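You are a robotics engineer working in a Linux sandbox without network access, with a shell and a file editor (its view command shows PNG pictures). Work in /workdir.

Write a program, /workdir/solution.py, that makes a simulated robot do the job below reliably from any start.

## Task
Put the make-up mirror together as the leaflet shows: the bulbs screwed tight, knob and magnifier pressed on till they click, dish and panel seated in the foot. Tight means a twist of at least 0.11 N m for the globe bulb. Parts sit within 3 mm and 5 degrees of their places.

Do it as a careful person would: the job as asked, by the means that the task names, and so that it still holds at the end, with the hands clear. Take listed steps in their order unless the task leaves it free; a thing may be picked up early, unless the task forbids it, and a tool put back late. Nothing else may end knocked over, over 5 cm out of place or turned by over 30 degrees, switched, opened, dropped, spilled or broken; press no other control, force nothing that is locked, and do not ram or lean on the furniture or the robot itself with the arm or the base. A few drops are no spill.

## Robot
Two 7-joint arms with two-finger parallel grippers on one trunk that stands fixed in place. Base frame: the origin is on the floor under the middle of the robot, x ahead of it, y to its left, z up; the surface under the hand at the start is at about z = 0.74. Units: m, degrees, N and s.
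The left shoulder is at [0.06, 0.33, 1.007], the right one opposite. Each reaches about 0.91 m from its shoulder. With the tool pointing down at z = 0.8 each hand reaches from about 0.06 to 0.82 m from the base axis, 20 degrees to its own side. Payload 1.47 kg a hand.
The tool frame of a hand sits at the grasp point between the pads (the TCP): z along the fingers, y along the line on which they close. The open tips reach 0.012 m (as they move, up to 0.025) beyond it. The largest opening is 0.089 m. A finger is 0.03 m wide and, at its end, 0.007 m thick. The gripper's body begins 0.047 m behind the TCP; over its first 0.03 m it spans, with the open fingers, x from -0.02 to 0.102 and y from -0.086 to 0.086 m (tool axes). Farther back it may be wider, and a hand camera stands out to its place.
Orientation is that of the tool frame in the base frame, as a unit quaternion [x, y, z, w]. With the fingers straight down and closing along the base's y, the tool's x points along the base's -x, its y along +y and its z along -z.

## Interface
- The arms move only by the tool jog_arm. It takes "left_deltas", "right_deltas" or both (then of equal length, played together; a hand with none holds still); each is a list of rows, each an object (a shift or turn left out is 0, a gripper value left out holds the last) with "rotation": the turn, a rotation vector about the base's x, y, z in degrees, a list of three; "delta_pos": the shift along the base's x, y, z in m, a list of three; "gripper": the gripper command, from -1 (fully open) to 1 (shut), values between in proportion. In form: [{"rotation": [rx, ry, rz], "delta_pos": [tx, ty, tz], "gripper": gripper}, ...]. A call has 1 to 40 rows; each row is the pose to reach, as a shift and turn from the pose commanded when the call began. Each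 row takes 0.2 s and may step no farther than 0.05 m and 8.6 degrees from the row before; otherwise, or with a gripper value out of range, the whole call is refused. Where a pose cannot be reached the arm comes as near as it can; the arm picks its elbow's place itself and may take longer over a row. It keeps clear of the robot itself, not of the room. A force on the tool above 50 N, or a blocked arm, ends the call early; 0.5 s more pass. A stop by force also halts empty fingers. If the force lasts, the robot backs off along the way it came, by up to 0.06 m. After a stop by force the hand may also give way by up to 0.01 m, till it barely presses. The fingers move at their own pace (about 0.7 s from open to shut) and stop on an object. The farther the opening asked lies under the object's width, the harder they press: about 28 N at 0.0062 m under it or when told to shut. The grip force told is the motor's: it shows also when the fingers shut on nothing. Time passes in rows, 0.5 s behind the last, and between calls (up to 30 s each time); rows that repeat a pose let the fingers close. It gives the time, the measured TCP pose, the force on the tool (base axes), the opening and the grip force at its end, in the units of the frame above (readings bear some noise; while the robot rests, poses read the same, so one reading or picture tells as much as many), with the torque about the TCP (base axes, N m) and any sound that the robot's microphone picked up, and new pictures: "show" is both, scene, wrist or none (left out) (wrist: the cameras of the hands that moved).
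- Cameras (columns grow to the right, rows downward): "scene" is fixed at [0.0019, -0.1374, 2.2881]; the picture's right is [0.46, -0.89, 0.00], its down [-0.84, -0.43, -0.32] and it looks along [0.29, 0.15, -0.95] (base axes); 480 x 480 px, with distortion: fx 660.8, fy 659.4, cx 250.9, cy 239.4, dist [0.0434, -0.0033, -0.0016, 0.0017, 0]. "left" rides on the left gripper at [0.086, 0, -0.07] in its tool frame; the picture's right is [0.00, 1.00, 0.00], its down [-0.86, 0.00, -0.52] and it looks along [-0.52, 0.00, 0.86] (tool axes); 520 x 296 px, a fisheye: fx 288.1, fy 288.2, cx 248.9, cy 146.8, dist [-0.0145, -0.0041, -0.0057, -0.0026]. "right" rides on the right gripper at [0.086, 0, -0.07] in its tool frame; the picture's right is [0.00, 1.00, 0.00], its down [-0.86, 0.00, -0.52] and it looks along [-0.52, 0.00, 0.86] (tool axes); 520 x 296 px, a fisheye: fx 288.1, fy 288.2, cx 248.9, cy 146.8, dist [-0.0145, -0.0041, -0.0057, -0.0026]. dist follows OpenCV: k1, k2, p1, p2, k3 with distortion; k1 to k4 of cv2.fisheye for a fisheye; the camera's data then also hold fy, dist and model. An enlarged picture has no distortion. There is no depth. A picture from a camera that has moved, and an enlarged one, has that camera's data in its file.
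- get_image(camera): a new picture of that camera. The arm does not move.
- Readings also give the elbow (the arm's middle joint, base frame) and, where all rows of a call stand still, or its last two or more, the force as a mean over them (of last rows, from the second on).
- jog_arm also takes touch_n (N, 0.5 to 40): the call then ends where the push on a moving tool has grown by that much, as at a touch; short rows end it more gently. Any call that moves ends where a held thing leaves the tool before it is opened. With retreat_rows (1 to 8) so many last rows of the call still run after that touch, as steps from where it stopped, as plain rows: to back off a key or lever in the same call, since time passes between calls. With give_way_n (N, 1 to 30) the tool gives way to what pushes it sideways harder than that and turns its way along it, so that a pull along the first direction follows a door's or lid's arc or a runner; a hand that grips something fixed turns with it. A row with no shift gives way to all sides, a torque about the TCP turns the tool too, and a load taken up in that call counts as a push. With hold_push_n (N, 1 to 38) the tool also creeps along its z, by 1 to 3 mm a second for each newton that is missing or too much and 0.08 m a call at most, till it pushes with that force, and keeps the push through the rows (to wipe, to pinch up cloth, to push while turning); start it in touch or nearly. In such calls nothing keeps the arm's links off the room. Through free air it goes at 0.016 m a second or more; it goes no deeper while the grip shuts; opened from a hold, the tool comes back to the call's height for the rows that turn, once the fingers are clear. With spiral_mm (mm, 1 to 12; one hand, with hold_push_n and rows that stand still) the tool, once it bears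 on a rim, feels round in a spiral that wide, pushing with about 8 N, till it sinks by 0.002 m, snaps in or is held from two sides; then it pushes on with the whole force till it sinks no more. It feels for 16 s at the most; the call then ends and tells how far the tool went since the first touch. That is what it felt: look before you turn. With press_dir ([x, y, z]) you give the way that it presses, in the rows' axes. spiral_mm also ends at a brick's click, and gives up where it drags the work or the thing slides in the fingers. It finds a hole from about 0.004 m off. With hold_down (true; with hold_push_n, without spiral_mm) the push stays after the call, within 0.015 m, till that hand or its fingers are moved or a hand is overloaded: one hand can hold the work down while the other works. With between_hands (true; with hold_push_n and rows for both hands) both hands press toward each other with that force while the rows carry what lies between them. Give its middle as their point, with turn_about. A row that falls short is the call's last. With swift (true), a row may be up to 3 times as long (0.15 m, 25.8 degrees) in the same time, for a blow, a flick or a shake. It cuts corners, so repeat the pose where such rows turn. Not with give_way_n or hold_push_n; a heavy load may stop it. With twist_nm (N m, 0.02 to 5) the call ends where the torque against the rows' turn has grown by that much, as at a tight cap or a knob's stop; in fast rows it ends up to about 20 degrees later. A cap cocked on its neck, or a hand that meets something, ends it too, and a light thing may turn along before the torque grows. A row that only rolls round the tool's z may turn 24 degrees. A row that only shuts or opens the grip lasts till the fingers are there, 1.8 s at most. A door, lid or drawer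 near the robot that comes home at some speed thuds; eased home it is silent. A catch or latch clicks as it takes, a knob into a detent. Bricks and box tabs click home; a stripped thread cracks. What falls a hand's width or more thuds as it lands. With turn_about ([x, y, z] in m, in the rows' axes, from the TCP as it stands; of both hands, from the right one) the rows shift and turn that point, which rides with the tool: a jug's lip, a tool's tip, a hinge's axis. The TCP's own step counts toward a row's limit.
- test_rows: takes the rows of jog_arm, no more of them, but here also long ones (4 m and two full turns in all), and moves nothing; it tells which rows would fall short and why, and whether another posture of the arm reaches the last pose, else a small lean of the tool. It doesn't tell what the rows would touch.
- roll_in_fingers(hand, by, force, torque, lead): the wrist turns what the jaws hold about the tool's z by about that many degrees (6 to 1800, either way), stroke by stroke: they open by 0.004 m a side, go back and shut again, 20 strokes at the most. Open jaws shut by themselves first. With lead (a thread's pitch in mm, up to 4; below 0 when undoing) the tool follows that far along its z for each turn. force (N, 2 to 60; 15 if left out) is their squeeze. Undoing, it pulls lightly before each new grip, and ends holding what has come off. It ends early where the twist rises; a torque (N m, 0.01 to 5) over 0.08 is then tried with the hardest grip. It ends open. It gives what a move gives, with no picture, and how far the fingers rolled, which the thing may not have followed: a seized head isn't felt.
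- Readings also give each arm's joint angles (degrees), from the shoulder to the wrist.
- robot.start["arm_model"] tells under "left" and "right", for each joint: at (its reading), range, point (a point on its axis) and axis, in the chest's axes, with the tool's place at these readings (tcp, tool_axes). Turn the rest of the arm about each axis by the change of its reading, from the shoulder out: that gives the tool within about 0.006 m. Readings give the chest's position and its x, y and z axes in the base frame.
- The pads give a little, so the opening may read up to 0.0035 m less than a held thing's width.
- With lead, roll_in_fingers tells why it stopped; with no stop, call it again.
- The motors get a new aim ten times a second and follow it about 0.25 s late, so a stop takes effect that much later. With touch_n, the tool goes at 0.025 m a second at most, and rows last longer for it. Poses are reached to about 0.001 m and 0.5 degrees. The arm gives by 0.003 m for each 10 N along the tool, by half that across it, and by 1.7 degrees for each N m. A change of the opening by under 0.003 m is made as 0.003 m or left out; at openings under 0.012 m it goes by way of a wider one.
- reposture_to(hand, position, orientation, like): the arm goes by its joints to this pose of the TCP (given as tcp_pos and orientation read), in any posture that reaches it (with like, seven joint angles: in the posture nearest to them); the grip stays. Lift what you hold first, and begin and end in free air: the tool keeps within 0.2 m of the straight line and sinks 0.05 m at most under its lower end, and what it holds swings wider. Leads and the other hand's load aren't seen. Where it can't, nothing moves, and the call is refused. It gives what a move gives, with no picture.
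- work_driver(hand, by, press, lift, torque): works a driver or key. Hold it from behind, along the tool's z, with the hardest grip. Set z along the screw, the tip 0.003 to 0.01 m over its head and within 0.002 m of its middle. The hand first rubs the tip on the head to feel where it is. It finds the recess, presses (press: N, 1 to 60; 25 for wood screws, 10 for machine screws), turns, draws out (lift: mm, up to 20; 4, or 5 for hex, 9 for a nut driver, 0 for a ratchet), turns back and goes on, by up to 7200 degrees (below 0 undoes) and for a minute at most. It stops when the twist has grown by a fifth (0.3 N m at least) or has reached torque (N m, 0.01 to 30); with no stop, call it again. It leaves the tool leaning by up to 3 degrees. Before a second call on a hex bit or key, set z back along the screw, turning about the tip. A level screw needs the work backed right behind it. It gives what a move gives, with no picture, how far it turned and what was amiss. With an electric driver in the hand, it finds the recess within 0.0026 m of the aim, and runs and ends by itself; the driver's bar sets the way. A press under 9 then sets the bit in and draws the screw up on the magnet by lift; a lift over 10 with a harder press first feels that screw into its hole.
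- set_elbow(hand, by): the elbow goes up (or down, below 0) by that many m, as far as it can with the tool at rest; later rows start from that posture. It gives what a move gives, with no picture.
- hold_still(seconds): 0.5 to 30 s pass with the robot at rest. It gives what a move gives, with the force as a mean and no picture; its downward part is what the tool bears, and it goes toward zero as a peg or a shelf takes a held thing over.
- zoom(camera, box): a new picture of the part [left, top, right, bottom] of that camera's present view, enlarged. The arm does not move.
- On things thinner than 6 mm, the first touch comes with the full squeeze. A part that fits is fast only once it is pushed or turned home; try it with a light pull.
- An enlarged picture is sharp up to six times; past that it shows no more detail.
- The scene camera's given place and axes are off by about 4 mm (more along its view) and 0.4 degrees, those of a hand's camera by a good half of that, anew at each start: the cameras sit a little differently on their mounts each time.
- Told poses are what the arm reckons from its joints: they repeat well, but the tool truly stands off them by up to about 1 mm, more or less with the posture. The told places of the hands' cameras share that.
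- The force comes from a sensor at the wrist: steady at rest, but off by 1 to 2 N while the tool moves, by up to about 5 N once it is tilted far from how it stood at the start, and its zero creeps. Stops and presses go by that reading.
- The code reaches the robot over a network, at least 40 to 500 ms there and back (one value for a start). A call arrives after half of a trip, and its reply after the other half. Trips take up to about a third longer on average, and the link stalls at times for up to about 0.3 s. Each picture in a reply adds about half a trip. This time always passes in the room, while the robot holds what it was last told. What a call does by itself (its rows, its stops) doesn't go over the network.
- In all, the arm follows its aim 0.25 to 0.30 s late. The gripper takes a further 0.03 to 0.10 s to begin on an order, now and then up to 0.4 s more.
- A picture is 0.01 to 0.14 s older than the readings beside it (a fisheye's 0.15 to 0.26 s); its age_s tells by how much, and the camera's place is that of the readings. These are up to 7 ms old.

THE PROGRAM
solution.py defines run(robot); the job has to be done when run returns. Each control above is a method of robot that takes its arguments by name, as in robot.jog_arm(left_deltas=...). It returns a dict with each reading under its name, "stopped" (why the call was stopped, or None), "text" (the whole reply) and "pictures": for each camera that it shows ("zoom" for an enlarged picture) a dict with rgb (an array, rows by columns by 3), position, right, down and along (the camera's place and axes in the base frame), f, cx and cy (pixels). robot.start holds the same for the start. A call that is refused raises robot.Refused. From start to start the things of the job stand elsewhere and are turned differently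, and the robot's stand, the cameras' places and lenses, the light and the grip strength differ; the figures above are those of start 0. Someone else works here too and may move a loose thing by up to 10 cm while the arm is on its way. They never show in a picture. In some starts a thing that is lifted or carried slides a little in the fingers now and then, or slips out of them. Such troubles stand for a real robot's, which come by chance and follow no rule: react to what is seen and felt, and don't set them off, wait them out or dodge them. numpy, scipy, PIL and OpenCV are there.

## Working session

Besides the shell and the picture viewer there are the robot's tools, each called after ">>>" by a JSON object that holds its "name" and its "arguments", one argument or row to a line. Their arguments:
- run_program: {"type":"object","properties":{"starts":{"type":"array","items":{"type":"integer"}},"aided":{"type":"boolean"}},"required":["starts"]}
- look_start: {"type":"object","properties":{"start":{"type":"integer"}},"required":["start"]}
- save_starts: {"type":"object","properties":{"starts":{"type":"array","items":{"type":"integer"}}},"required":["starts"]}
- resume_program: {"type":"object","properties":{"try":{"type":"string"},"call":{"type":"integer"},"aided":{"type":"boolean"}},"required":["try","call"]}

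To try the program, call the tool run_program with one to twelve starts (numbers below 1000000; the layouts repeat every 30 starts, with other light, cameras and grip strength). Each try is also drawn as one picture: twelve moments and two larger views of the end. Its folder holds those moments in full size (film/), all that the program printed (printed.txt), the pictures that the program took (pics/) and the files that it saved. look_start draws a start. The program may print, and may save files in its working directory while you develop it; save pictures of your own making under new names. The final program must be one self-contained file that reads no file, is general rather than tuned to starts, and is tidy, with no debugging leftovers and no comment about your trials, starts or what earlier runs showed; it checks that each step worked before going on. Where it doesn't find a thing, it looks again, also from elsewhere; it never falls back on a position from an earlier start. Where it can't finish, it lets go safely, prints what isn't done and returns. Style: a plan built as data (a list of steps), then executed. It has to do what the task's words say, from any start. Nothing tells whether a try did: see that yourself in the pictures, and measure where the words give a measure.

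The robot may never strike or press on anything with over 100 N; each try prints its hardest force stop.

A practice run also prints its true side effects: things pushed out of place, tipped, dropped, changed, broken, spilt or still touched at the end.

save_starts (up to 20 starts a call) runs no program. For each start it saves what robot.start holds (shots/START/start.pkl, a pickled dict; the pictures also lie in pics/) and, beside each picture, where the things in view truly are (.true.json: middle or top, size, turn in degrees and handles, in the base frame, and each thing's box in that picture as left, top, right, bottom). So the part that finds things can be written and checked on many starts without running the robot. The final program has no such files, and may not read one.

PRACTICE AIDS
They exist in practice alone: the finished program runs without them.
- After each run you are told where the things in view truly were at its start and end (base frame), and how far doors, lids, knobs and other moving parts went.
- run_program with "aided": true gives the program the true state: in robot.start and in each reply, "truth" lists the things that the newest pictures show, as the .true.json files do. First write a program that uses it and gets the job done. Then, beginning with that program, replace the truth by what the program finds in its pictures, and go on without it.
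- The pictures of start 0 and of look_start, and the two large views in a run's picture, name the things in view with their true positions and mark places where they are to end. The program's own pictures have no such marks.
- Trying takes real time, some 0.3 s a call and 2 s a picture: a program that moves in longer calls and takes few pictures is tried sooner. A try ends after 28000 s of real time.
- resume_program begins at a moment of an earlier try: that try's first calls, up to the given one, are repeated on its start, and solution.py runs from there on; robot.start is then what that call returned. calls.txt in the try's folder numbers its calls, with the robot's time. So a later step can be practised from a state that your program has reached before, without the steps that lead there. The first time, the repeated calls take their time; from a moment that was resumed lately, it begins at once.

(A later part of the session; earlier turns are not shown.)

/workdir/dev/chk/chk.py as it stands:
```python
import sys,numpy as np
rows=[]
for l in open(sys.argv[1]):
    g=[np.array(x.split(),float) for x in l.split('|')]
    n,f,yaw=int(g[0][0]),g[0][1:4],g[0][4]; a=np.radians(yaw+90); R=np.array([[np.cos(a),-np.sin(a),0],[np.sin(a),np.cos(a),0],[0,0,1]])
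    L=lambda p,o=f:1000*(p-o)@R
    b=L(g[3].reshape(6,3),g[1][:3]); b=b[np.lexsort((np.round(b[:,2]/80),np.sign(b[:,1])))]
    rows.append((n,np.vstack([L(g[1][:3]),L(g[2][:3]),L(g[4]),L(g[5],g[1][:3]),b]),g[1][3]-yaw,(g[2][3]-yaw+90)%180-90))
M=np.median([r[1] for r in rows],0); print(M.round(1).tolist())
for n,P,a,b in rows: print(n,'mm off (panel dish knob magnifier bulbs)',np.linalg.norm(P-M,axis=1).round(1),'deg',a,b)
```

>>> {"name": "run_program", "arguments": {
  "starts": [43,44,45,46,47,48,49,60,61,62,64,65]
}}

```text
start 43: the program ran to its end; ended at 1446 s after 895 calls; force stops 0; side effects: none; picture: runs/043_start43/film.png
truly, at the start (base frame, m): mirror foot middle [0.428, 0.143, 0.762], turned 173.0 degrees; mirror panel middle [0.37, 0.377, 0.782], turned -77.0 degrees; pink ring dish middle [0.452, -0.306, 0.752], turned 123.0 degrees; globe bulb middle [0.321, -0.043, 0.771], turned 92.0 degrees; globe bulb middle [0.383, -0.04, 0.771], turned 92.0 degrees; globe bulb middle [0.445, -0.037, 0.771], turned 92.0 degrees; globe bulb middle [0.337, -0.279, 0.756], turned -49.0 degrees; globe bulb middle [0.386, -0.097, 0.771], turned 92.0 degrees; globe bulb middle [0.379, -0.165, 0.76], turned -166.0 degrees; dimmer knob middle [0.311, -0.171, 0.752], turned 92.0 degrees; round magnifier middle [0.537, -0.089, 0.747], turned -94.0 degrees; blue parts tray middle [0.386, -0.112, 0.749], turned -88.0 degrees; mirror leaflet middle [0.711, 0.129, 0.873], turned -88.0 degrees
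truly, at the end (base frame, m): mirror foot middle [0.54, 0.134, 0.762], turned -87.0 degrees; mirror panel middle [0.55, 0.135, 0.882], turned -87.0 degrees; pink ring dish middle [0.508, 0.168, 0.78], turned 93.0 degrees; globe bulb middle [0.527, 0.22, 0.896], turned 93.0 degrees; globe bulb middle [0.535, 0.048, 0.976], turned 93.0 degrees; globe bulb middle [0.527, 0.22, 0.976], turned 93.0 degrees; globe bulb middle [0.535, 0.048, 0.816], turned 93.0 degrees; globe bulb middle [0.535, 0.048, 0.896], turned 93.0 degrees; globe bulb middle [0.527, 0.22, 0.816], turned 93.0 degrees; dimmer knob middle [0.512, 0.096, 0.785], turned 125.0 degrees; round magnifier middle [0.538, 0.108, 0.826], turned -87.0 degrees; foam mirror rest middle [0.384, 0.382, 0.755], turned -77.0 degrees; blue parts tray middle [0.388, -0.11, 0.749], turned -87.0 degrees
The mirror is put together.

start 44: the program ran to its end; ended at 1724 s after 954 calls; force stops 0; side effects: none; picture: runs/043_start44/film.png
truly, at the start (base frame, m): mirror foot middle [0.53, 0.122, 0.762], turned -46.0 degrees; mirror panel middle [0.561, 0.361, 0.782], turned -91.0 degrees; pink ring dish middle [0.536, -0.181, 0.756], turned 0.0 degrees; globe bulb middle [0.486, -0.053, 0.771], turned 90.0 degrees; globe bulb middle [0.548, -0.053, 0.771], turned 90.0 degrees; globe bulb middle [0.61, -0.053, 0.771], turned 90.0 degrees; globe bulb middle [0.603, -0.286, 0.756], turned 35.0 degrees; globe bulb middle [0.496, -0.317, 0.756], turned -99.0 degrees; globe bulb middle [0.649, -0.115, 0.768], turned 102.0 degrees; dimmer knob middle [0.47, -0.181, 0.752], turned 90.0 degrees; round magnifier middle [0.614, -0.181, 0.751], turned 90.0 degrees; blue parts tray middle [0.548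, -0.125, 0.749], turned -90.0 degrees
truly, at the end (base frame, m): mirror foot middle [0.555, 0.133, 0.762], turned -88.0 degrees; mirror panel middle [0.566, 0.133, 0.882], turned -88.0 degrees; pink ring dish middle [0.524, 0.167, 0.78], turned 92.0 degrees; globe bulb middle [0.543, 0.219, 0.896], turned 92.0 degrees; globe bulb middle [0.549, 0.047, 0.976], turned 92.0 degrees; globe bulb middle [0.543, 0.219, 0.976], turned -88.0 degrees; globe bulb middle [0.543, 0.219, 0.816], turned 92.0 degrees; globe bulb middle [0.549, 0.047, 0.816], turned 92.0 degrees; globe bulb middle [0.549, 0.047, 0.896], turned 92.0 degrees; dimmer knob middle [0.527, 0.095, 0.785], turned 113.0 degrees; round magnifier middle [0.554, 0.107, 0.826], turned -88.0 degrees; blue parts tray middle [0.548, -0.124, 0.749], turned -90.0 degrees; foam mirror rest middle [0.575, 0.363, 0.755], turned -90.0 degrees
screw in bulb 4: the bulb lies otherwise than it did
The mirror is put together.

start 45: the program ran to its end; ended at 1532 s after 956 calls; force stops 0; side effects: none; picture: runs/043_start45/film.png
truly, at the start (base frame, m): mirror foot middle [0.362, 0.183, 0.762], turned 7.0 degrees; mirror panel middle [0.37, 0.411, 0.782], turned -87.0 degrees; pink ring dish middle [0.379, -0.17, 0.756], turned 3.0 degrees; globe bulb middle [0.323, -0.045, 0.771], turned 93.0 degrees; globe bulb middle [0.385, -0.042, 0.771], turned 93.0 degrees; globe bulb middle [0.447, -0.039, 0.771], turned 93.0 degrees; globe bulb middle [0.331, -0.139, 0.76], turned -86.0 degrees; globe bulb middle [0.388, -0.098, 0.771], turned 93.0 degrees; globe bulb middle [0.389, -0.306, 0.756], turned 31.0 degrees; dimmer knob middle [0.313, -0.173, 0.752], turned 93.0 degrees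; round magnifier middle [0.467, -0.146, 0.751], turned 60.0 degrees; blue parts tray middle [0.388, -0.113, 0.749], turned -87.0 degrees; mirror leaflet middle [0.697, 0.173, 0.873], turned -89.0 degrees; foam mirror rest middle [0.384, 0.411, 0.755], turned -87.0 degrees
truly, at the end (base frame, m): mirror foot middle [0.491, 0.177, 0.762], turned -69.0 degrees; mirror panel middle [0.5, 0.18, 0.882], turned -69.0 degrees; pink ring dish middle [0.45, 0.2, 0.78], turned 112.0 degrees; globe bulb middle [0.451, 0.254, 0.896], turned 111.0 degrees; globe bulb middle [0.513, 0.093, 0.976], turned 111.0 degrees; globe bulb middle [0.451, 0.254, 0.976], turned -69.0 degrees; globe bulb middle [0.451, 0.254, 0.816], turned 111.0 degrees; globe bulb middle [0.513, 0.093, 0.896], turned 111.0 degrees; globe bulb middle [0.513, 0.093, 0.816], turned 111.0 degrees; dimmer knob middle [0.476, 0.133, 0.785], turned 112.0 degrees; round magnifier middle [0.497, 0.151, 0.826], turned -69.0 degrees; foam mirror rest middle [0.385, 0.413, 0.755], turned -87.0 degrees; blue parts tray middle [0.388, -0.111, 0.749], turned -88.0 degrees
The mirror is put together.

start 46: the program ran to its end; ended at 1638 s after 1002 calls; force stops 0; side effects: none; picture: runs/043_start46/film.png
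truly, at the start (base frame, m): mirror foot middle [0.449, 0.044, 0.762], turned 12.0 degrees; mirror panel middle [0.384, 0.34, 0.782], turned -98.0 degrees; pink ring dish middle [0.323, -0.316, 0.752], turned 62.0 degrees; globe bulb middle [0.336, -0.103, 0.771], turned 90.0 degrees; globe bulb middle [0.398, -0.103, 0.771], turned 90.0 degrees; globe bulb middle [0.46, -0.103, 0.771], turned 90.0 degrees; globe bulb middle [0.398, -0.248, 0.76], turned 111.0 degrees; globe bulb middle [0.53, -0.181, 0.757], turned -43.0 degrees; globe bulb middle [0.403, -0.317, 0.756], turned 18.0 degrees; dimmer knob middle [0.32, -0.231, 0.752], turned 90.0 degrees; round magnifier middle [0.464, -0.231, 0.751], turned 90.0 degrees; blue parts tray middle [0.398, -0.175, 0.749], turned -90.0 degrees; mirror leaflet middle [0.745, 0.048, 0.873], turned -80.0 degrees; foam mirror rest middle [0.398, 0.338, 0.755], turned -98.0 degrees
truly, at the end (base frame, m): mirror foot middle [0.533, 0.083, 0.762], turned -89.0 degrees; mirror panel middle [0.543, 0.084, 0.882], turned -89.0 degrees; pink ring dish middle [0.502, 0.119, 0.78], turned 92.0 degrees; globe bulb middle [0.521, 0.169, 0.896], turned 91.0 degrees; globe bulb middle [0.521, 0.169, 0.976], turned 92.0 degrees; globe bulb middle [0.526, -0.003, 0.976], turned 91.0 degrees; globe bulb middle [0.526, -0.003, 0.896], turned 91.0 degrees; globe bulb middle [0.521, 0.169, 0.816], turned -88.0 degrees; globe bulb middle [0.526, -0.003, 0.816], turned 92.0 degrees; dimmer knob middle [0.504, 0.047, 0.785], turned 121.0 degrees; round magnifier middle [0.531, 0.057, 0.826], turned 91.0 degrees; blue parts tray middle [0.397, -0.175, 0.749], turned -90.0 degrees; foam mirror rest middle [0.398, 0.339, 0.755], turned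 -98.0 degrees
The mirror is put together.

start 47: the program ran to its end; ended at 1509 s after 871 calls; force stops 0; side effects: none; picture: runs/043_start47/film.png
truly, at the start (base frame, m): mirror foot middle [0.481, 0.143, 0.762], turned 44.0 degrees; mirror panel middle [0.423, 0.411, 0.782], turned -85.0 degrees; pink ring dish middle [0.594, -0.109, 0.752], turned -28.0 degrees; globe bulb middle [0.378, -0.063, 0.771], turned 85.0 degrees; globe bulb middle [0.439, -0.068, 0.771], turned 85.0 degrees; globe bulb middle [0.501, -0.072, 0.771], turned 85.0 degrees; globe bulb middle [0.373, -0.119, 0.771], turned 85.0 degrees; globe bulb middle [0.358, -0.282, 0.756], turned -102.0 degrees; globe bulb middle [0.497, -0.129, 0.771], turned 85.0 degrees; dimmer knob middle [0.352, -0.189, 0.752], turned 85.0 degrees; round magnifier middle [0.466, -0.193, 0.751], turned -35.0 degrees; foam mirror rest middle [0.437, 0.412, 0.755], turned -85.0 degrees; blue parts tray middle [0.434, -0.139, 0.749], turned -95.0 degrees; mirror leaflet middle [0.779, 0.065, 0.873], turned -79.0 degrees
truly, at the end (base frame, m): mirror foot middle [0.542, 0.135, 0.762], turned -87.0 degrees; mirror panel middle [0.553, 0.136, 0.882], turned -87.0 degrees; pink ring dish middle [0.51, 0.169, 0.78], turned 93.0 degrees; globe bulb middle [0.528, 0.221, 0.976], turned 93.0 degrees; globe bulb middle [0.538, 0.049, 0.976], turned -87.0 degrees; globe bulb middle [0.528, 0.221, 0.896], turned 93.0 degrees; globe bulb middle [0.538, 0.049, 0.896], turned 93.0 degrees; globe bulb middle [0.538, 0.049, 0.816], turned 93.0 degrees; globe bulb middle [0.528, 0.221, 0.816], turned 93.0 degrees; dimmer knob middle [0.514, 0.097, 0.785], turned 118.0 degrees; round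 magnifier middle [0.541, 0.109, 0.826], turned 93.0 degrees; foam mirror rest middle [0.437, 0.413, 0.755], turned -85.0 degrees; blue parts tray middle [0.432, -0.139, 0.749], turned -95.0 degrees
The mirror is put together.

start 48: the program ran to its end; ended at 1718 s after 951 calls; force stops 0; side effects: none; picture: runs/043_start48/film.png
truly, at the start (base frame, m): mirror foot middle [0.543, 0.099, 0.762], turned -157.0 degrees; mirror panel middle [0.5, 0.361, 0.782], turned -83.0 degrees; pink ring dish middle [0.593, -0.35, 0.752], turned 29.0 degrees; globe bulb middle [0.481, -0.094, 0.771], turned 89.0 degrees; globe bulb middle [0.543, -0.095, 0.771], turned 89.0 degrees; globe bulb middle [0.605, -0.096, 0.771], turned 89.0 degrees; globe bulb middle [0.518, -0.324, 0.756], turned 10.0 degrees; globe bulb middle [0.605, -0.194, 0.76], turned -33.0 degrees; globe bulb middle [0.696, -0.3, 0.756], turned 56.0 degrees; dimmer knob middle [0.463, -0.222, 0.752], turned 89.0 degrees; round magnifier middle [0.694, -0.163, 0.747], turned -146.0 degrees; blue parts tray middle [0.542, -0.167, 0.749], turned -91.0 degrees
truly, at the end (base frame, m): mirror foot middle [0.549, 0.118, 0.762], turned -89.0 degrees; mirror panel middle [0.56, 0.118, 0.882], turned -89.0 degrees; pink ring dish middle [0.519, 0.152, 0.78], turned 91.0 degrees; globe bulb middle [0.538, 0.204, 0.976], turned 91.0 degrees; globe bulb middle [0.541, 0.032, 0.976], turned 91.0 degrees; globe bulb middle [0.538, 0.204, 0.896], turned 91.0 degrees; globe bulb middle [0.541, 0.032, 0.816], turned 91.0 degrees; globe bulb middle [0.541, 0.032, 0.896], turned 91.0 degrees; globe bulb middle [0.538, 0.204, 0.816], turned -89.0 degrees; dimmer knob middle [0.52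, 0.081, 0.785], turned 120.0 degrees; round magnifier middle [0.547, 0.092, 0.826], turned 91.0 degrees; foam mirror rest middle [0.513, 0.365, 0.755], turned -83.0 degrees; blue parts tray middle [0.542, -0.167, 0.749], turned -91.0 degrees
The mirror is put together.

start 49: the program ran to its end; ended at 1849 s after 1006 calls; force stops 0; side effects: none; picture: runs/043_start49/film.png
truly, at the start (base frame, m): mirror foot middle [0.42, 0.052, 0.762], turned 10.0 degrees; mirror panel middle [0.442, 0.312, 0.782], turned -86.0 degrees; pink ring dish middle [0.43, -0.221, 0.756], turned 4.0 degrees; globe bulb middle [0.37, -0.098, 0.771], turned 94.0 degrees; globe bulb middle [0.432, -0.093, 0.771], turned 94.0 degrees; globe bulb middle [0.494, -0.088, 0.771], turned 94.0 degrees; globe bulb middle [0.496, -0.218, 0.76], turned -101.0 degrees; globe bulb middle [0.531, -0.307, 0.756], turned -169.0 degrees; globe bulb middle [0.375, -0.154, 0.771], turned -35.0 degrees; dimmer knob middle [0.364, -0.226, 0.752], turned 94.0 degrees; round magnifier middle [0.436, -0.299, 0.747], turned 28.0 degrees; blue parts tray middle [0.437, -0.164, 0.749], turned -86.0 degrees; foam mirror rest middle [0.456, 0.313, 0.755], turned -86.0 degrees; mirror leaflet middle [0.788, 0.035, 0.873], turned -72.0 degrees
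truly, at the end (base frame, m): mirror foot middle [0.57, 0.088, 0.762], turned -79.0 degrees; mirror panel middle [0.58, 0.091, 0.882], turned -79.0 degrees; pink ring dish middle [0.534, 0.117, 0.78], turned 102.0 degrees; globe bulb middle [0.544, 0.171, 0.896], turned 101.0 degrees; globe bulb middle [0.578, 0.003, 0.976], turned 101.0 degrees; globe bulb middle [0.544, 0.171, 0.976], turned 101.0 degrees; globe bulb middle [0.544, 0.171, 0.816], turned 101.0 degrees; globe bulb middle [0.578, 0.003, 0.816], turned 101.0 degrees; globe bulb middle [0.578, 0.003, 0.896], turned 101.0 degrees; dimmer knob middle [0.548, 0.047, 0.785], turned 106.0 degrees; round magnifier middle [0.573, 0.063, 0.826], turned -79.0 degrees; blue parts tray middle [0.437, -0.165, 0.749], turned -86.0 degrees; foam mirror rest middle [0.456, 0.314, 0.755], turned -86.0 degrees
screw in bulb 2: the bulb's thread does not take
screw in bulb 2: the bulb's thread does not take
The mirror is put together.

start 60: the program ran to its end; ended at 1737 s after 976 calls; force stops 0; side effects: none; picture: runs/043_start60/film.png
truly, at the start (base frame, m): mirror foot middle [0.395, 0.127, 0.762], turned -104.0 degrees; mirror panel middle [0.377, 0.425, 0.782], turned -68.0 degrees; pink ring dish middle [0.362, -0.177, 0.756], turned 0.0 degrees; globe bulb middle [0.312, -0.049, 0.771], turned 90.0 degrees; globe bulb middle [0.374, -0.049, 0.771], turned 90.0 degrees; globe bulb middle [0.436, -0.049, 0.771], turned 90.0 degrees; globe bulb middle [0.539, -0.135, 0.756], turned 175.0 degrees; globe bulb middle [0.433, -0.317, 0.756], turned -161.0 degrees; globe bulb middle [0.436, -0.106, 0.771], turned 90.0 degrees; dimmer knob middle [0.296, -0.177, 0.752], turned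 90.0 degrees; round magnifier middle [0.449, -0.188, 0.751], turned -53.0 degrees; blue parts tray middle [0.374, -0.121, 0.749], turned -90.0 degrees; mirror leaflet middle [0.73, 0.203, 0.873], turned -85.0 degrees
truly, at the end (base frame, m): mirror foot middle [0.536, 0.143, 0.762], turned -89.0 degrees; mirror panel middle [0.547, 0.144, 0.882], turned -89.0 degrees; pink ring dish middle [0.506, 0.178, 0.78], turned 90.0 degrees; globe bulb middle [0.526, 0.229, 0.976], turned 91.0 degrees; globe bulb middle [0.528, 0.057, 0.976], turned 91.0 degrees; globe bulb middle [0.526, 0.229, 0.896], turned 91.0 degrees; globe bulb middle [0.526, 0.229, 0.816], turned -89.0 degrees; globe bulb middle [0.528, 0.057, 0.816], turned 91.0 degrees; globe bulb middle [0.528, 0.057, 0.896], turned -89.0 degrees; dimmer knob middle [0.507, 0.107, 0.785], turned 120.0 degrees; round magnifier middle [0.534, 0.118, 0.826], turned -89.0 degrees; foam mirror rest middle [0.39, 0.431, 0.755], turned -68.0 degrees; blue parts tray middle [0.372, -0.119, 0.749], turned -90.0 degrees
screw in bulb 4: the bulb's thread does not take
put the magnifier on its peg: the magnifier is not where it was
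The mirror is put together.

start 61: the program ran to its end; ended at 1707 s after 939 calls; force stops 0; side effects: none; picture: runs/043_start61/film.png
truly, at the start (base frame, m): mirror foot middle [0.459, 0.134, 0.762], turned 82.0 degrees; mirror panel middle [0.381, 0.404, 0.782], turned -76.0 degrees; pink ring dish middle [0.549, -0.167, 0.756], turned 111.0 degrees; globe bulb middle [0.383, -0.066, 0.771], turned 98.0 degrees; globe bulb middle [0.445, -0.058, 0.771], turned 98.0 degrees; globe bulb middle [0.506, -0.05, 0.771], turned 98.0 degrees; globe bulb middle [0.485, -0.204, 0.76], turned 96.0 degrees; globe bulb middle [0.55, -0.27, 0.756], turned -100.0 degrees; globe bulb middle [0.371, -0.216, 0.758], turned 85.0 degrees; dimmer knob middle [0.384, -0.194, 0.752], turned 97.0 degrees; round magnifier middle [0.483, -0.301, 0.747], turned 172.0 degrees; blue parts tray middle [0.454, -0.129, 0.749], turned -82.0 degrees
truly, at the end (base frame, m): mirror foot middle [0.503, 0.169, 0.762], turned -69.0 degrees; mirror panel middle [0.513, 0.174, 0.882], turned -69.0 degrees; pink ring dish middle [0.462, 0.193, 0.78], turned 111.0 degrees; globe bulb middle [0.464, 0.247, 0.896], turned 111.0 degrees; globe bulb middle [0.525, 0.086, 0.976], turned 111.0 degrees; globe bulb middle [0.464, 0.247, 0.976], turned -69.0 degrees; globe bulb middle [0.525, 0.086, 0.896], turned 111.0 degrees; globe bulb middle [0.525, 0.086, 0.816], turned 111.0 degrees; globe bulb middle [0.464, 0.247, 0.816], turned 111.0 degrees; dimmer knob middle [0.488, 0.125, 0.785], turned 123.0 degrees; round magnifier middle [0.51, 0.145, 0.826], turned -69.0 degrees; foam mirror rest middle [0.395, 0.409, 0.755], turned -76.0 degrees; blue parts tray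 middle [0.454, -0.129, 0.749], turned -82.0 degrees
The mirror is put together.

start 62: the program ran to its end; ended at 1512 s after 907 calls; force stops 0; side effects: none; picture: runs/043_start62/film.png
truly, at the start (base frame, m): mirror foot middle [0.415, 0.155, 0.762], turned 173.0 degrees; mirror panel middle [0.425, 0.371, 0.782], turned -92.0 degrees; pink ring dish middle [0.543, -0.112, 0.752], turned 103.0 degrees; globe bulb middle [0.325, -0.035, 0.771], turned 87.0 degrees; globe bulb middle [0.387, -0.038, 0.771], turned 87.0 degrees; globe bulb middle [0.449, -0.042, 0.771], turned 87.0 degrees; globe bulb middle [0.357, -0.171, 0.76], turned -80.0 degrees; globe bulb middle [0.334, -0.273, 0.756], turned 136.0 degrees; globe bulb middle [0.383, -0.096, 0.771], turned -109.0 degrees; dimmer knob middle [0.302, -0.162, 0.752], turned 87.0 degrees; round magnifier middle [0.446, -0.17, 0.751], turned 87.0 degrees; mirror leaflet middle [0.715, 0.177, 0.873], turned -96.0 degrees; blue parts tray middle [0.383, -0.11, 0.749], turned -93.0 degrees
truly, at the end (base frame, m): mirror foot middle [0.526, 0.137, 0.762], turned -88.0 degrees; mirror panel middle [0.536, 0.137, 0.882], turned -88.0 degrees; pink ring dish middle [0.494, 0.171, 0.78], turned 92.0 degrees; globe bulb middle [0.514, 0.223, 0.976], turned 92.0 degrees; globe bulb middle [0.519, 0.051, 0.976], turned 92.0 degrees; globe bulb middle [0.514, 0.223, 0.896], turned 92.0 degrees; globe bulb middle [0.514, 0.223, 0.816], turned 92.0 degrees; globe bulb middle [0.519, 0.051, 0.816], turned -88.0 degrees; globe bulb middle [0.519, 0.051, 0.896], turned -88.0 degrees; dimmer knob middle [0.497, 0.1, 0.785], turned 122.0 degrees; round magnifier middle [0.524, 0.111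, 0.826], turned 92.0 degrees; foam mirror rest middle [0.438, 0.372, 0.755], turned -92.0 degrees; blue parts tray middle [0.383, -0.11, 0.749], turned -93.0 degrees
seat the dish: the right hand has no room
The mirror is put together.

start 64: the program ran to its end; ended at 1687 s after 924 calls; force stops 0; side effects: none; picture: runs/043_start64/film.png
truly, at the start (base frame, m): mirror foot middle [0.463, 0.131, 0.762], turned -73.0 degrees; mirror panel middle [0.423, 0.408, 0.782], turned -108.0 degrees; pink ring dish middle [0.573, -0.257, 0.752], turned 58.0 degrees; globe bulb middle [0.386, -0.053, 0.771], turned 90.0 degrees; globe bulb middle [0.448, -0.053, 0.771], turned 90.0 degrees; globe bulb middle [0.51, -0.053, 0.771], turned 90.0 degrees; globe bulb middle [0.619, -0.068, 0.754], turned -33.0 degrees; globe bulb middle [0.417, -0.171, 0.761], turned -92.0 degrees; globe bulb middle [0.424, -0.319, 0.757], turned 69.0 degrees; dimmer knob middle [0.37, -0.181, 0.752], turned 90.0 degrees; round magnifier middle [0.514, -0.181, 0.751], turned 90.0 degrees; blue parts tray middle [0.448, -0.125, 0.749], turned -90.0 degrees; foam mirror rest middle [0.437, 0.403, 0.755], turned -108.0 degrees; mirror leaflet middle [0.764, 0.073, 0.873], turned -80.0 degrees
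truly, at the end (base frame, m): mirror foot middle [0.554, 0.144, 0.762], turned -89.0 degrees; mirror panel middle [0.565, 0.145, 0.882], turned -89.0 degrees; pink ring dish middle [0.524, 0.179, 0.78], turned 91.0 degrees; globe bulb middle [0.544, 0.231, 0.976], turned 91.0 degrees; globe bulb middle [0.544, 0.231, 0.896], turned 91.0 degrees; globe bulb middle [0.546, 0.059, 0.976], turned 91.0 degrees; globe bulb middle [0.546, 0.059, 0.896], turned -89.0 degrees; globe bulb middle [0.544, 0.231, 0.816], turned 91.0 degrees; globe bulb middle [0.546, 0.059, 0.816], turned -89.0 degrees; dimmer knob middle [0.525, 0.108, 0.785], turned 89.0 degrees; round magnifier middle [0.552, 0.119, 0.826], turned 91.0 degrees; foam mirror rest middle [0.437, 0.404, 0.755], turned -108.0 degrees; blue parts tray middle [0.449, -0.126, 0.749], turned -90.0 degrees
The mirror is put together.

start 65: the program ran to its end; ended at 1684 s after 955 calls; force stops 0; side effects: none; picture: runs/043_start65/film.png
truly, at the start (base frame, m): mirror foot middle [0.482, -0.005, 0.762], turned 20.0 degrees; mirror panel middle [0.502, 0.262, 0.782], turned -73.0 degrees; pink ring dish middle [0.646, -0.195, 0.752], turned -32.0 degrees; globe bulb middle [0.436, -0.153, 0.771], turned 90.0 degrees; globe bulb middle [0.498, -0.153, 0.771], turned 90.0 degrees; globe bulb middle [0.56, -0.153, 0.771], turned 90.0 degrees; globe bulb middle [0.472, -0.251, 0.76], turned -37.0 degrees; globe bulb middle [0.492, -0.376, 0.754], turned -99.0 degrees; globe bulb middle [0.41, -0.383, 0.754], turned -93.0 degrees; dimmer knob middle [0.42, -0.281, 0.752], turned 90.0 degrees; round magnifier middle [0.554, -0.409, 0.747], turned 92.0 degrees; blue parts tray middle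 [0.498, -0.225, 0.749], turned -90.0 degrees
truly, at the end (base frame, m): mirror foot middle [0.63, 0.028, 0.762], turned -88.0 degrees; mirror panel middle [0.64, 0.029, 0.882], turned -88.0 degrees; pink ring dish middle [0.599, 0.063, 0.78], turned -88.0 degrees; globe bulb middle [0.618, 0.114, 0.976], turned -88.0 degrees; globe bulb middle [0.623, -0.058, 0.976], turned 92.0 degrees; globe bulb middle [0.618, 0.114, 0.896], turned 92.0 degrees; globe bulb middle [0.623, -0.058, 0.896], turned -88.0 degrees; globe bulb middle [0.618, 0.114, 0.816], turned 92.0 degrees; globe bulb middle [0.623, -0.058, 0.816], turned -88.0 degrees; dimmer knob middle [0.601, -0.009, 0.785], turned 122.0 degrees; round magnifier middle [0.628, 0.002, 0.826], turned -88.0 degrees; blue parts tray middle [0.498, -0.225, 0.749], turned -90.0 degrees; foam mirror rest middle [0.515, 0.268, 0.755], turned -73.0 degrees
The mirror is put together.
```

```bash
cd /workdir/dev/chk; cat > ends043.txt <<'EOF'
43 .54 .134 .762 -87 | .55 .135 .882 -87 | .508 .168 .78 93 | .527 .22 .896 .535 .048 .976 .527 .22 .976 .535 .048 .816 .535 .048 .896 .527 .22 .816 | .512 .096 .785 | .538 .108 .826
44 .555 .133 .762 -88 | .566 .133 .882 -88 | .524 .167 .78 92 | .543 .219 .896 .549 .047 .976 .543 .219 .976 .543 .219 .816 .549 .047 .816 .549 .047 .896 | .527 .095 .785 | .554 .107 .826
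45 .491 .177 .762 -69 | .5 .18 .882 -69 | .45 .2 .78 112 | .451 .254 .896 .513 .093 .976 .451 .254 .976 .451 .254 .816 .513 .093 .896 .513 .093 .816 | .476 .133 .785 | .497 .151 .826
46 .533 .083 .762 -89 | .543 .084 .882 -89 | .502 .119 .78 92 | .521 .169 .896 .521 .169 .976 .526 -.003 .976 .526 -.003 .896 .521 .169 .816 .526 -.003 .816 | .504 .047 .785 | .531 .057 .826
47 .542 .135 .762 -87 | .553 .136 .882 -87 | .51 .169 .78 93 | .528 .221 .976 .538 .049 .976 .528 .221 .896 .538 .049 .896 .538 .049 .816 .528 .221 .816 | .514 .097 .785 | .541 .109 .826
48 .549 .118 .762 -89 | .56 .118 .882 -89 | .519 .152 .78 91 | .538 .204 .976 .541 .032 .976 .538 .204 .896 .541 .032 .816 .541 .032 .896 .538 .204 .816 | .52 .081 .785 | .547 .092 .826
49 .57 .088 .762 -79 | .58 .091 .882 -79 | .534 .117 .78 102 | .544 .171 .896 .578 .003 .976 .544 .171 .976 .544 .171 .816 .578 .003 .816 .578 .003 .896 | .548 .047 .785 | .573 .063 .826
60 .536 .143 .762 -89 | .547 .144 .882 -89 | .506 .178 .78 90 | .526 .229 .976 .528 .057 .976 .526 .229 .896 .526 .229 .816 .528 .057 .816 .528 .057 .896 | .507 .107 .785 | .534 .118 .826
61 .503 .169 .762 -69 | .513 .174 .882 -69 | .462 .193 .78 111 | .464 .247 .896 .525 .086 .976 .464 .247 .976 .525 .086 .896 .525 .086 .816 .464 .247 .816 | .488 .125 .785 | .51 .145 .826
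62 .526 .137 .762 -88 | .536 .137 .882 -88 | .494 .171 .78 92 | .514 .223 .976 .519 .051 .976 .514 .223 .896 .514 .223 .816 .519 .051 .816 .519 .051 .896 | .497 .1 .785 | .524 .111 .826
64 .554 .144 .762 -89 | .565 .145 .882 -89 | .524 .179 .78 91 | .544 .231 .976 .544 .231 .896 .546 .059 .976 .546 .059 .896 .544 .231 .816 .546 .059 .816 | .525 .108 .785 | .552 .119 .826
65 .63 .028 .762 -88 | .64 .029 .882 -88 | .599 .063 .78 -88 | .618 .114 .976 .623 -.058 .976 .618 .114 .896 .623 -.058 .896 .618 .114 .816 .623 -.058 .816 | .601 -.009 .785 | .628 .002 .826
EOF
cat ends042.txt ends043.txt > all.txt; python3 chk.py all.txt; cd /workdir; cmp solution.py runs/043_start65/solution.py && cmp solution.py runs/042_start51/solution.py && echo "tested file = final file"; grep -h -v "put together" runs/04[23]_*/printed.txt | sed 's/.*: //' | sort | uniq -c; grep -l -v "put together" runs/04[23]_*/printed.txt | wc -l
```

```text
[[10.6, 0.6, 120.0], [-30.1, 35.6, 18.0], [-29.9, -36.0, 23.0], [-13.2, -25.9, -56.0], [-20.0, -85.9, -66.0], [-20.0, -86.0, 14.0], [-20.0, -86.0, 94.0], [-19.9, 85.9, -66.0], [-19.9, 85.9, 14.0], [-19.9, 85.9, 94.0]]
53 mm off (panel dish knob magnifier bulbs) [1.1 0.6 0.4 0.4 0.6 0.7 0.7 0.8 0.8 0.8] deg 0.0 0.0
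55 mm off (panel dish knob magnifier bulbs) [0.3 0.6 0.2 0.6 0.6 0.5 0.5 0.1 0.1 0.1] deg 0.0 0.0
58 mm off (panel dish knob magnifier bulbs) [0.4 0.6 0.6 0.4 1.1 1.  1.  1.1 1.1 1.1] deg 0.0 0.0
63 mm off (panel dish knob magnifier bulbs) [0.9 1.1 0.6 0.3 0.6 0.6 0.6 0.7 0.7 0.7] deg 0.0 0.0
50 mm off (panel dish knob magnifier bulbs) [0.6 0.3 0.5 1.2 0.9 0.8 0.8 1.5 1.5 1.5] deg 0.0 0.0
51 mm off (panel dish knob magnifier bulbs) [0.3 0.5 0.5 0.5 0.4 0.5 0.5 0.7 0.7 0.7] deg 0.0 0.0
52 mm off (panel dish knob magnifier bulbs) [0.3 0.5 0.5 0.5 0.4 0.5 0.5 0.3 0.3 0.3] deg 0.0 -1.0
54 mm off (panel dish knob magnifier bulbs) [0.4 0.6 0.4 1.  1.1 1.1 1.1 0.9 0.9 0.9] deg 0.0 -1.0
56 mm off (panel dish knob magnifier bulbs) [0.5 1.  0.5 0.3 0.6 0.6 0.6 0.9 0.9 0.9] deg 0.0 0.0
57 mm off (panel dish knob magnifier bulbs) [0.6 0.8 0.4 0.7 0.4 0.3 0.3 0.2 0.2 0.2] deg 0.0 0.0
59 mm off (panel dish knob magnifier bulbs) [1.1 0.6 0.4 0.8 0.6 0.7 0.7 0.8 0.8 0.8] deg 0.0 0.0
42 mm off (panel dish knob magnifier bulbs) [0.8 0.5 0.7 0.1 1.  1.  1.  0.4 0.4 0.4] deg 0.0 0.0
43 mm off (panel dish knob magnifier bulbs) [0.6 0.1 0.5 0.5 0.5 0.5 0.5 1.4 1.4 1.4] deg 0.0 0.0
44 mm off (panel dish knob magnifier bulbs) [1.1 0.6 1.2 0.4 0.6 0.7 0.7 0.8 0.8 0.8] deg 0.0 0.0
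45 mm off (panel dish knob magnifier bulbs) [1.5 0.6 0.3 0.1 1.  1.  1.  1.  1.  1. ] deg 0.0 1.0
46 mm off (panel dish knob magnifier bulbs) [0.6 1.  0.5 1.2 1.7 1.6 1.6 0.9 0.9 0.9] deg 0.0 1.0
47 mm off (panel dish knob magnifier bulbs) [0.5 0.1 0.5 0.5 0.5 0.5 0.5 0.7 0.7 0.7] deg 0.0 0.0
48 mm off (panel dish knob magnifier bulbs) [0.9 1.3 0.6 0.3 0.6 0.6 0.6 0.7 0.7 0.7] deg 0.0 0.0
49 mm off (panel dish knob magnifier bulbs) [0.5 0.4 0.5 1.  1.2 1.2 1.2 0.6 0.6 0.6] deg 0.0 1.0
60 mm off (panel dish knob magnifier bulbs) [0.5 0.7 0.5 0.3 0.9 0.8 0.8 0.7 0.7 0.7] deg 0.0 -1.0
61 mm off (panel dish knob magnifier bulbs) [0.7 1.6 0.3 0.1 0.6 0.5 0.5 0.4 0.4 0.4] deg 0.0 0.0
62 mm off (panel dish knob magnifier bulbs) [1.1 0.8 0.4 0.4 0.6 0.7 0.7 1.2 1.2 1.2] deg 0.0 0.0
64 mm off (panel dish knob magnifier bulbs) [0.5 0.7 0.5 0.3 0.6 0.6 0.6 0.6 0.6 0.6] deg 0.0 0.0
65 mm off (panel dish knob magnifier bulbs) [0.6 0.6 0.4 0.7 0.4 0.3 0.3 0.9 0.9 0.9] deg 0.0 0.0
tested file = final file
      1 the bulb is not where it was
      3 the bulb lies otherwise than it did
      6 the bulb's thread does not take
      2 the foot is not where it was
      3 the magnifier is not where it was
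      1 the panel does not go into its slot
      1 the right hand has no room
10
```

View /workdir/runs/043_start49/film.png

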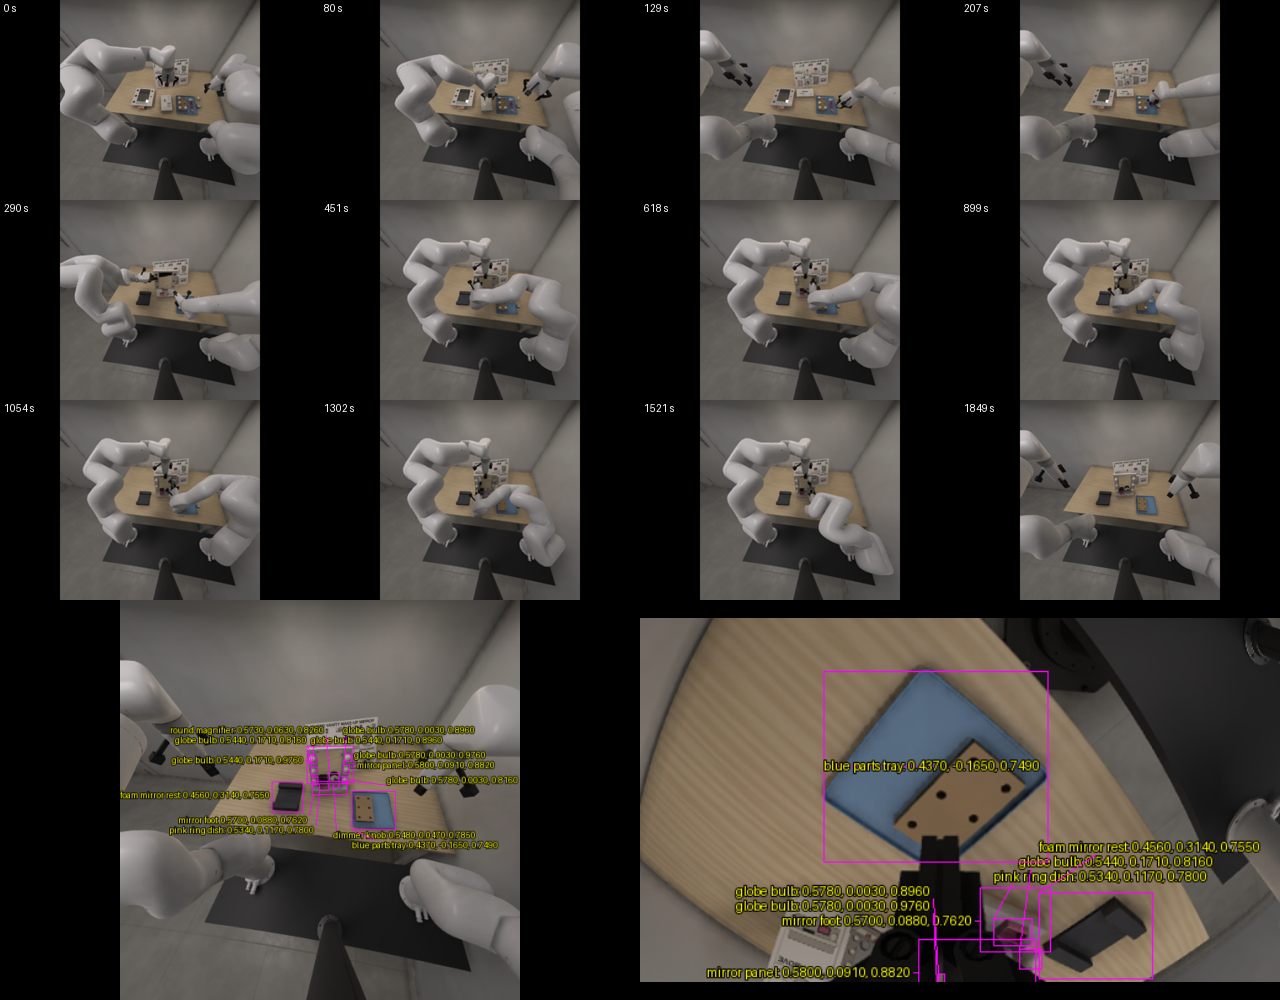

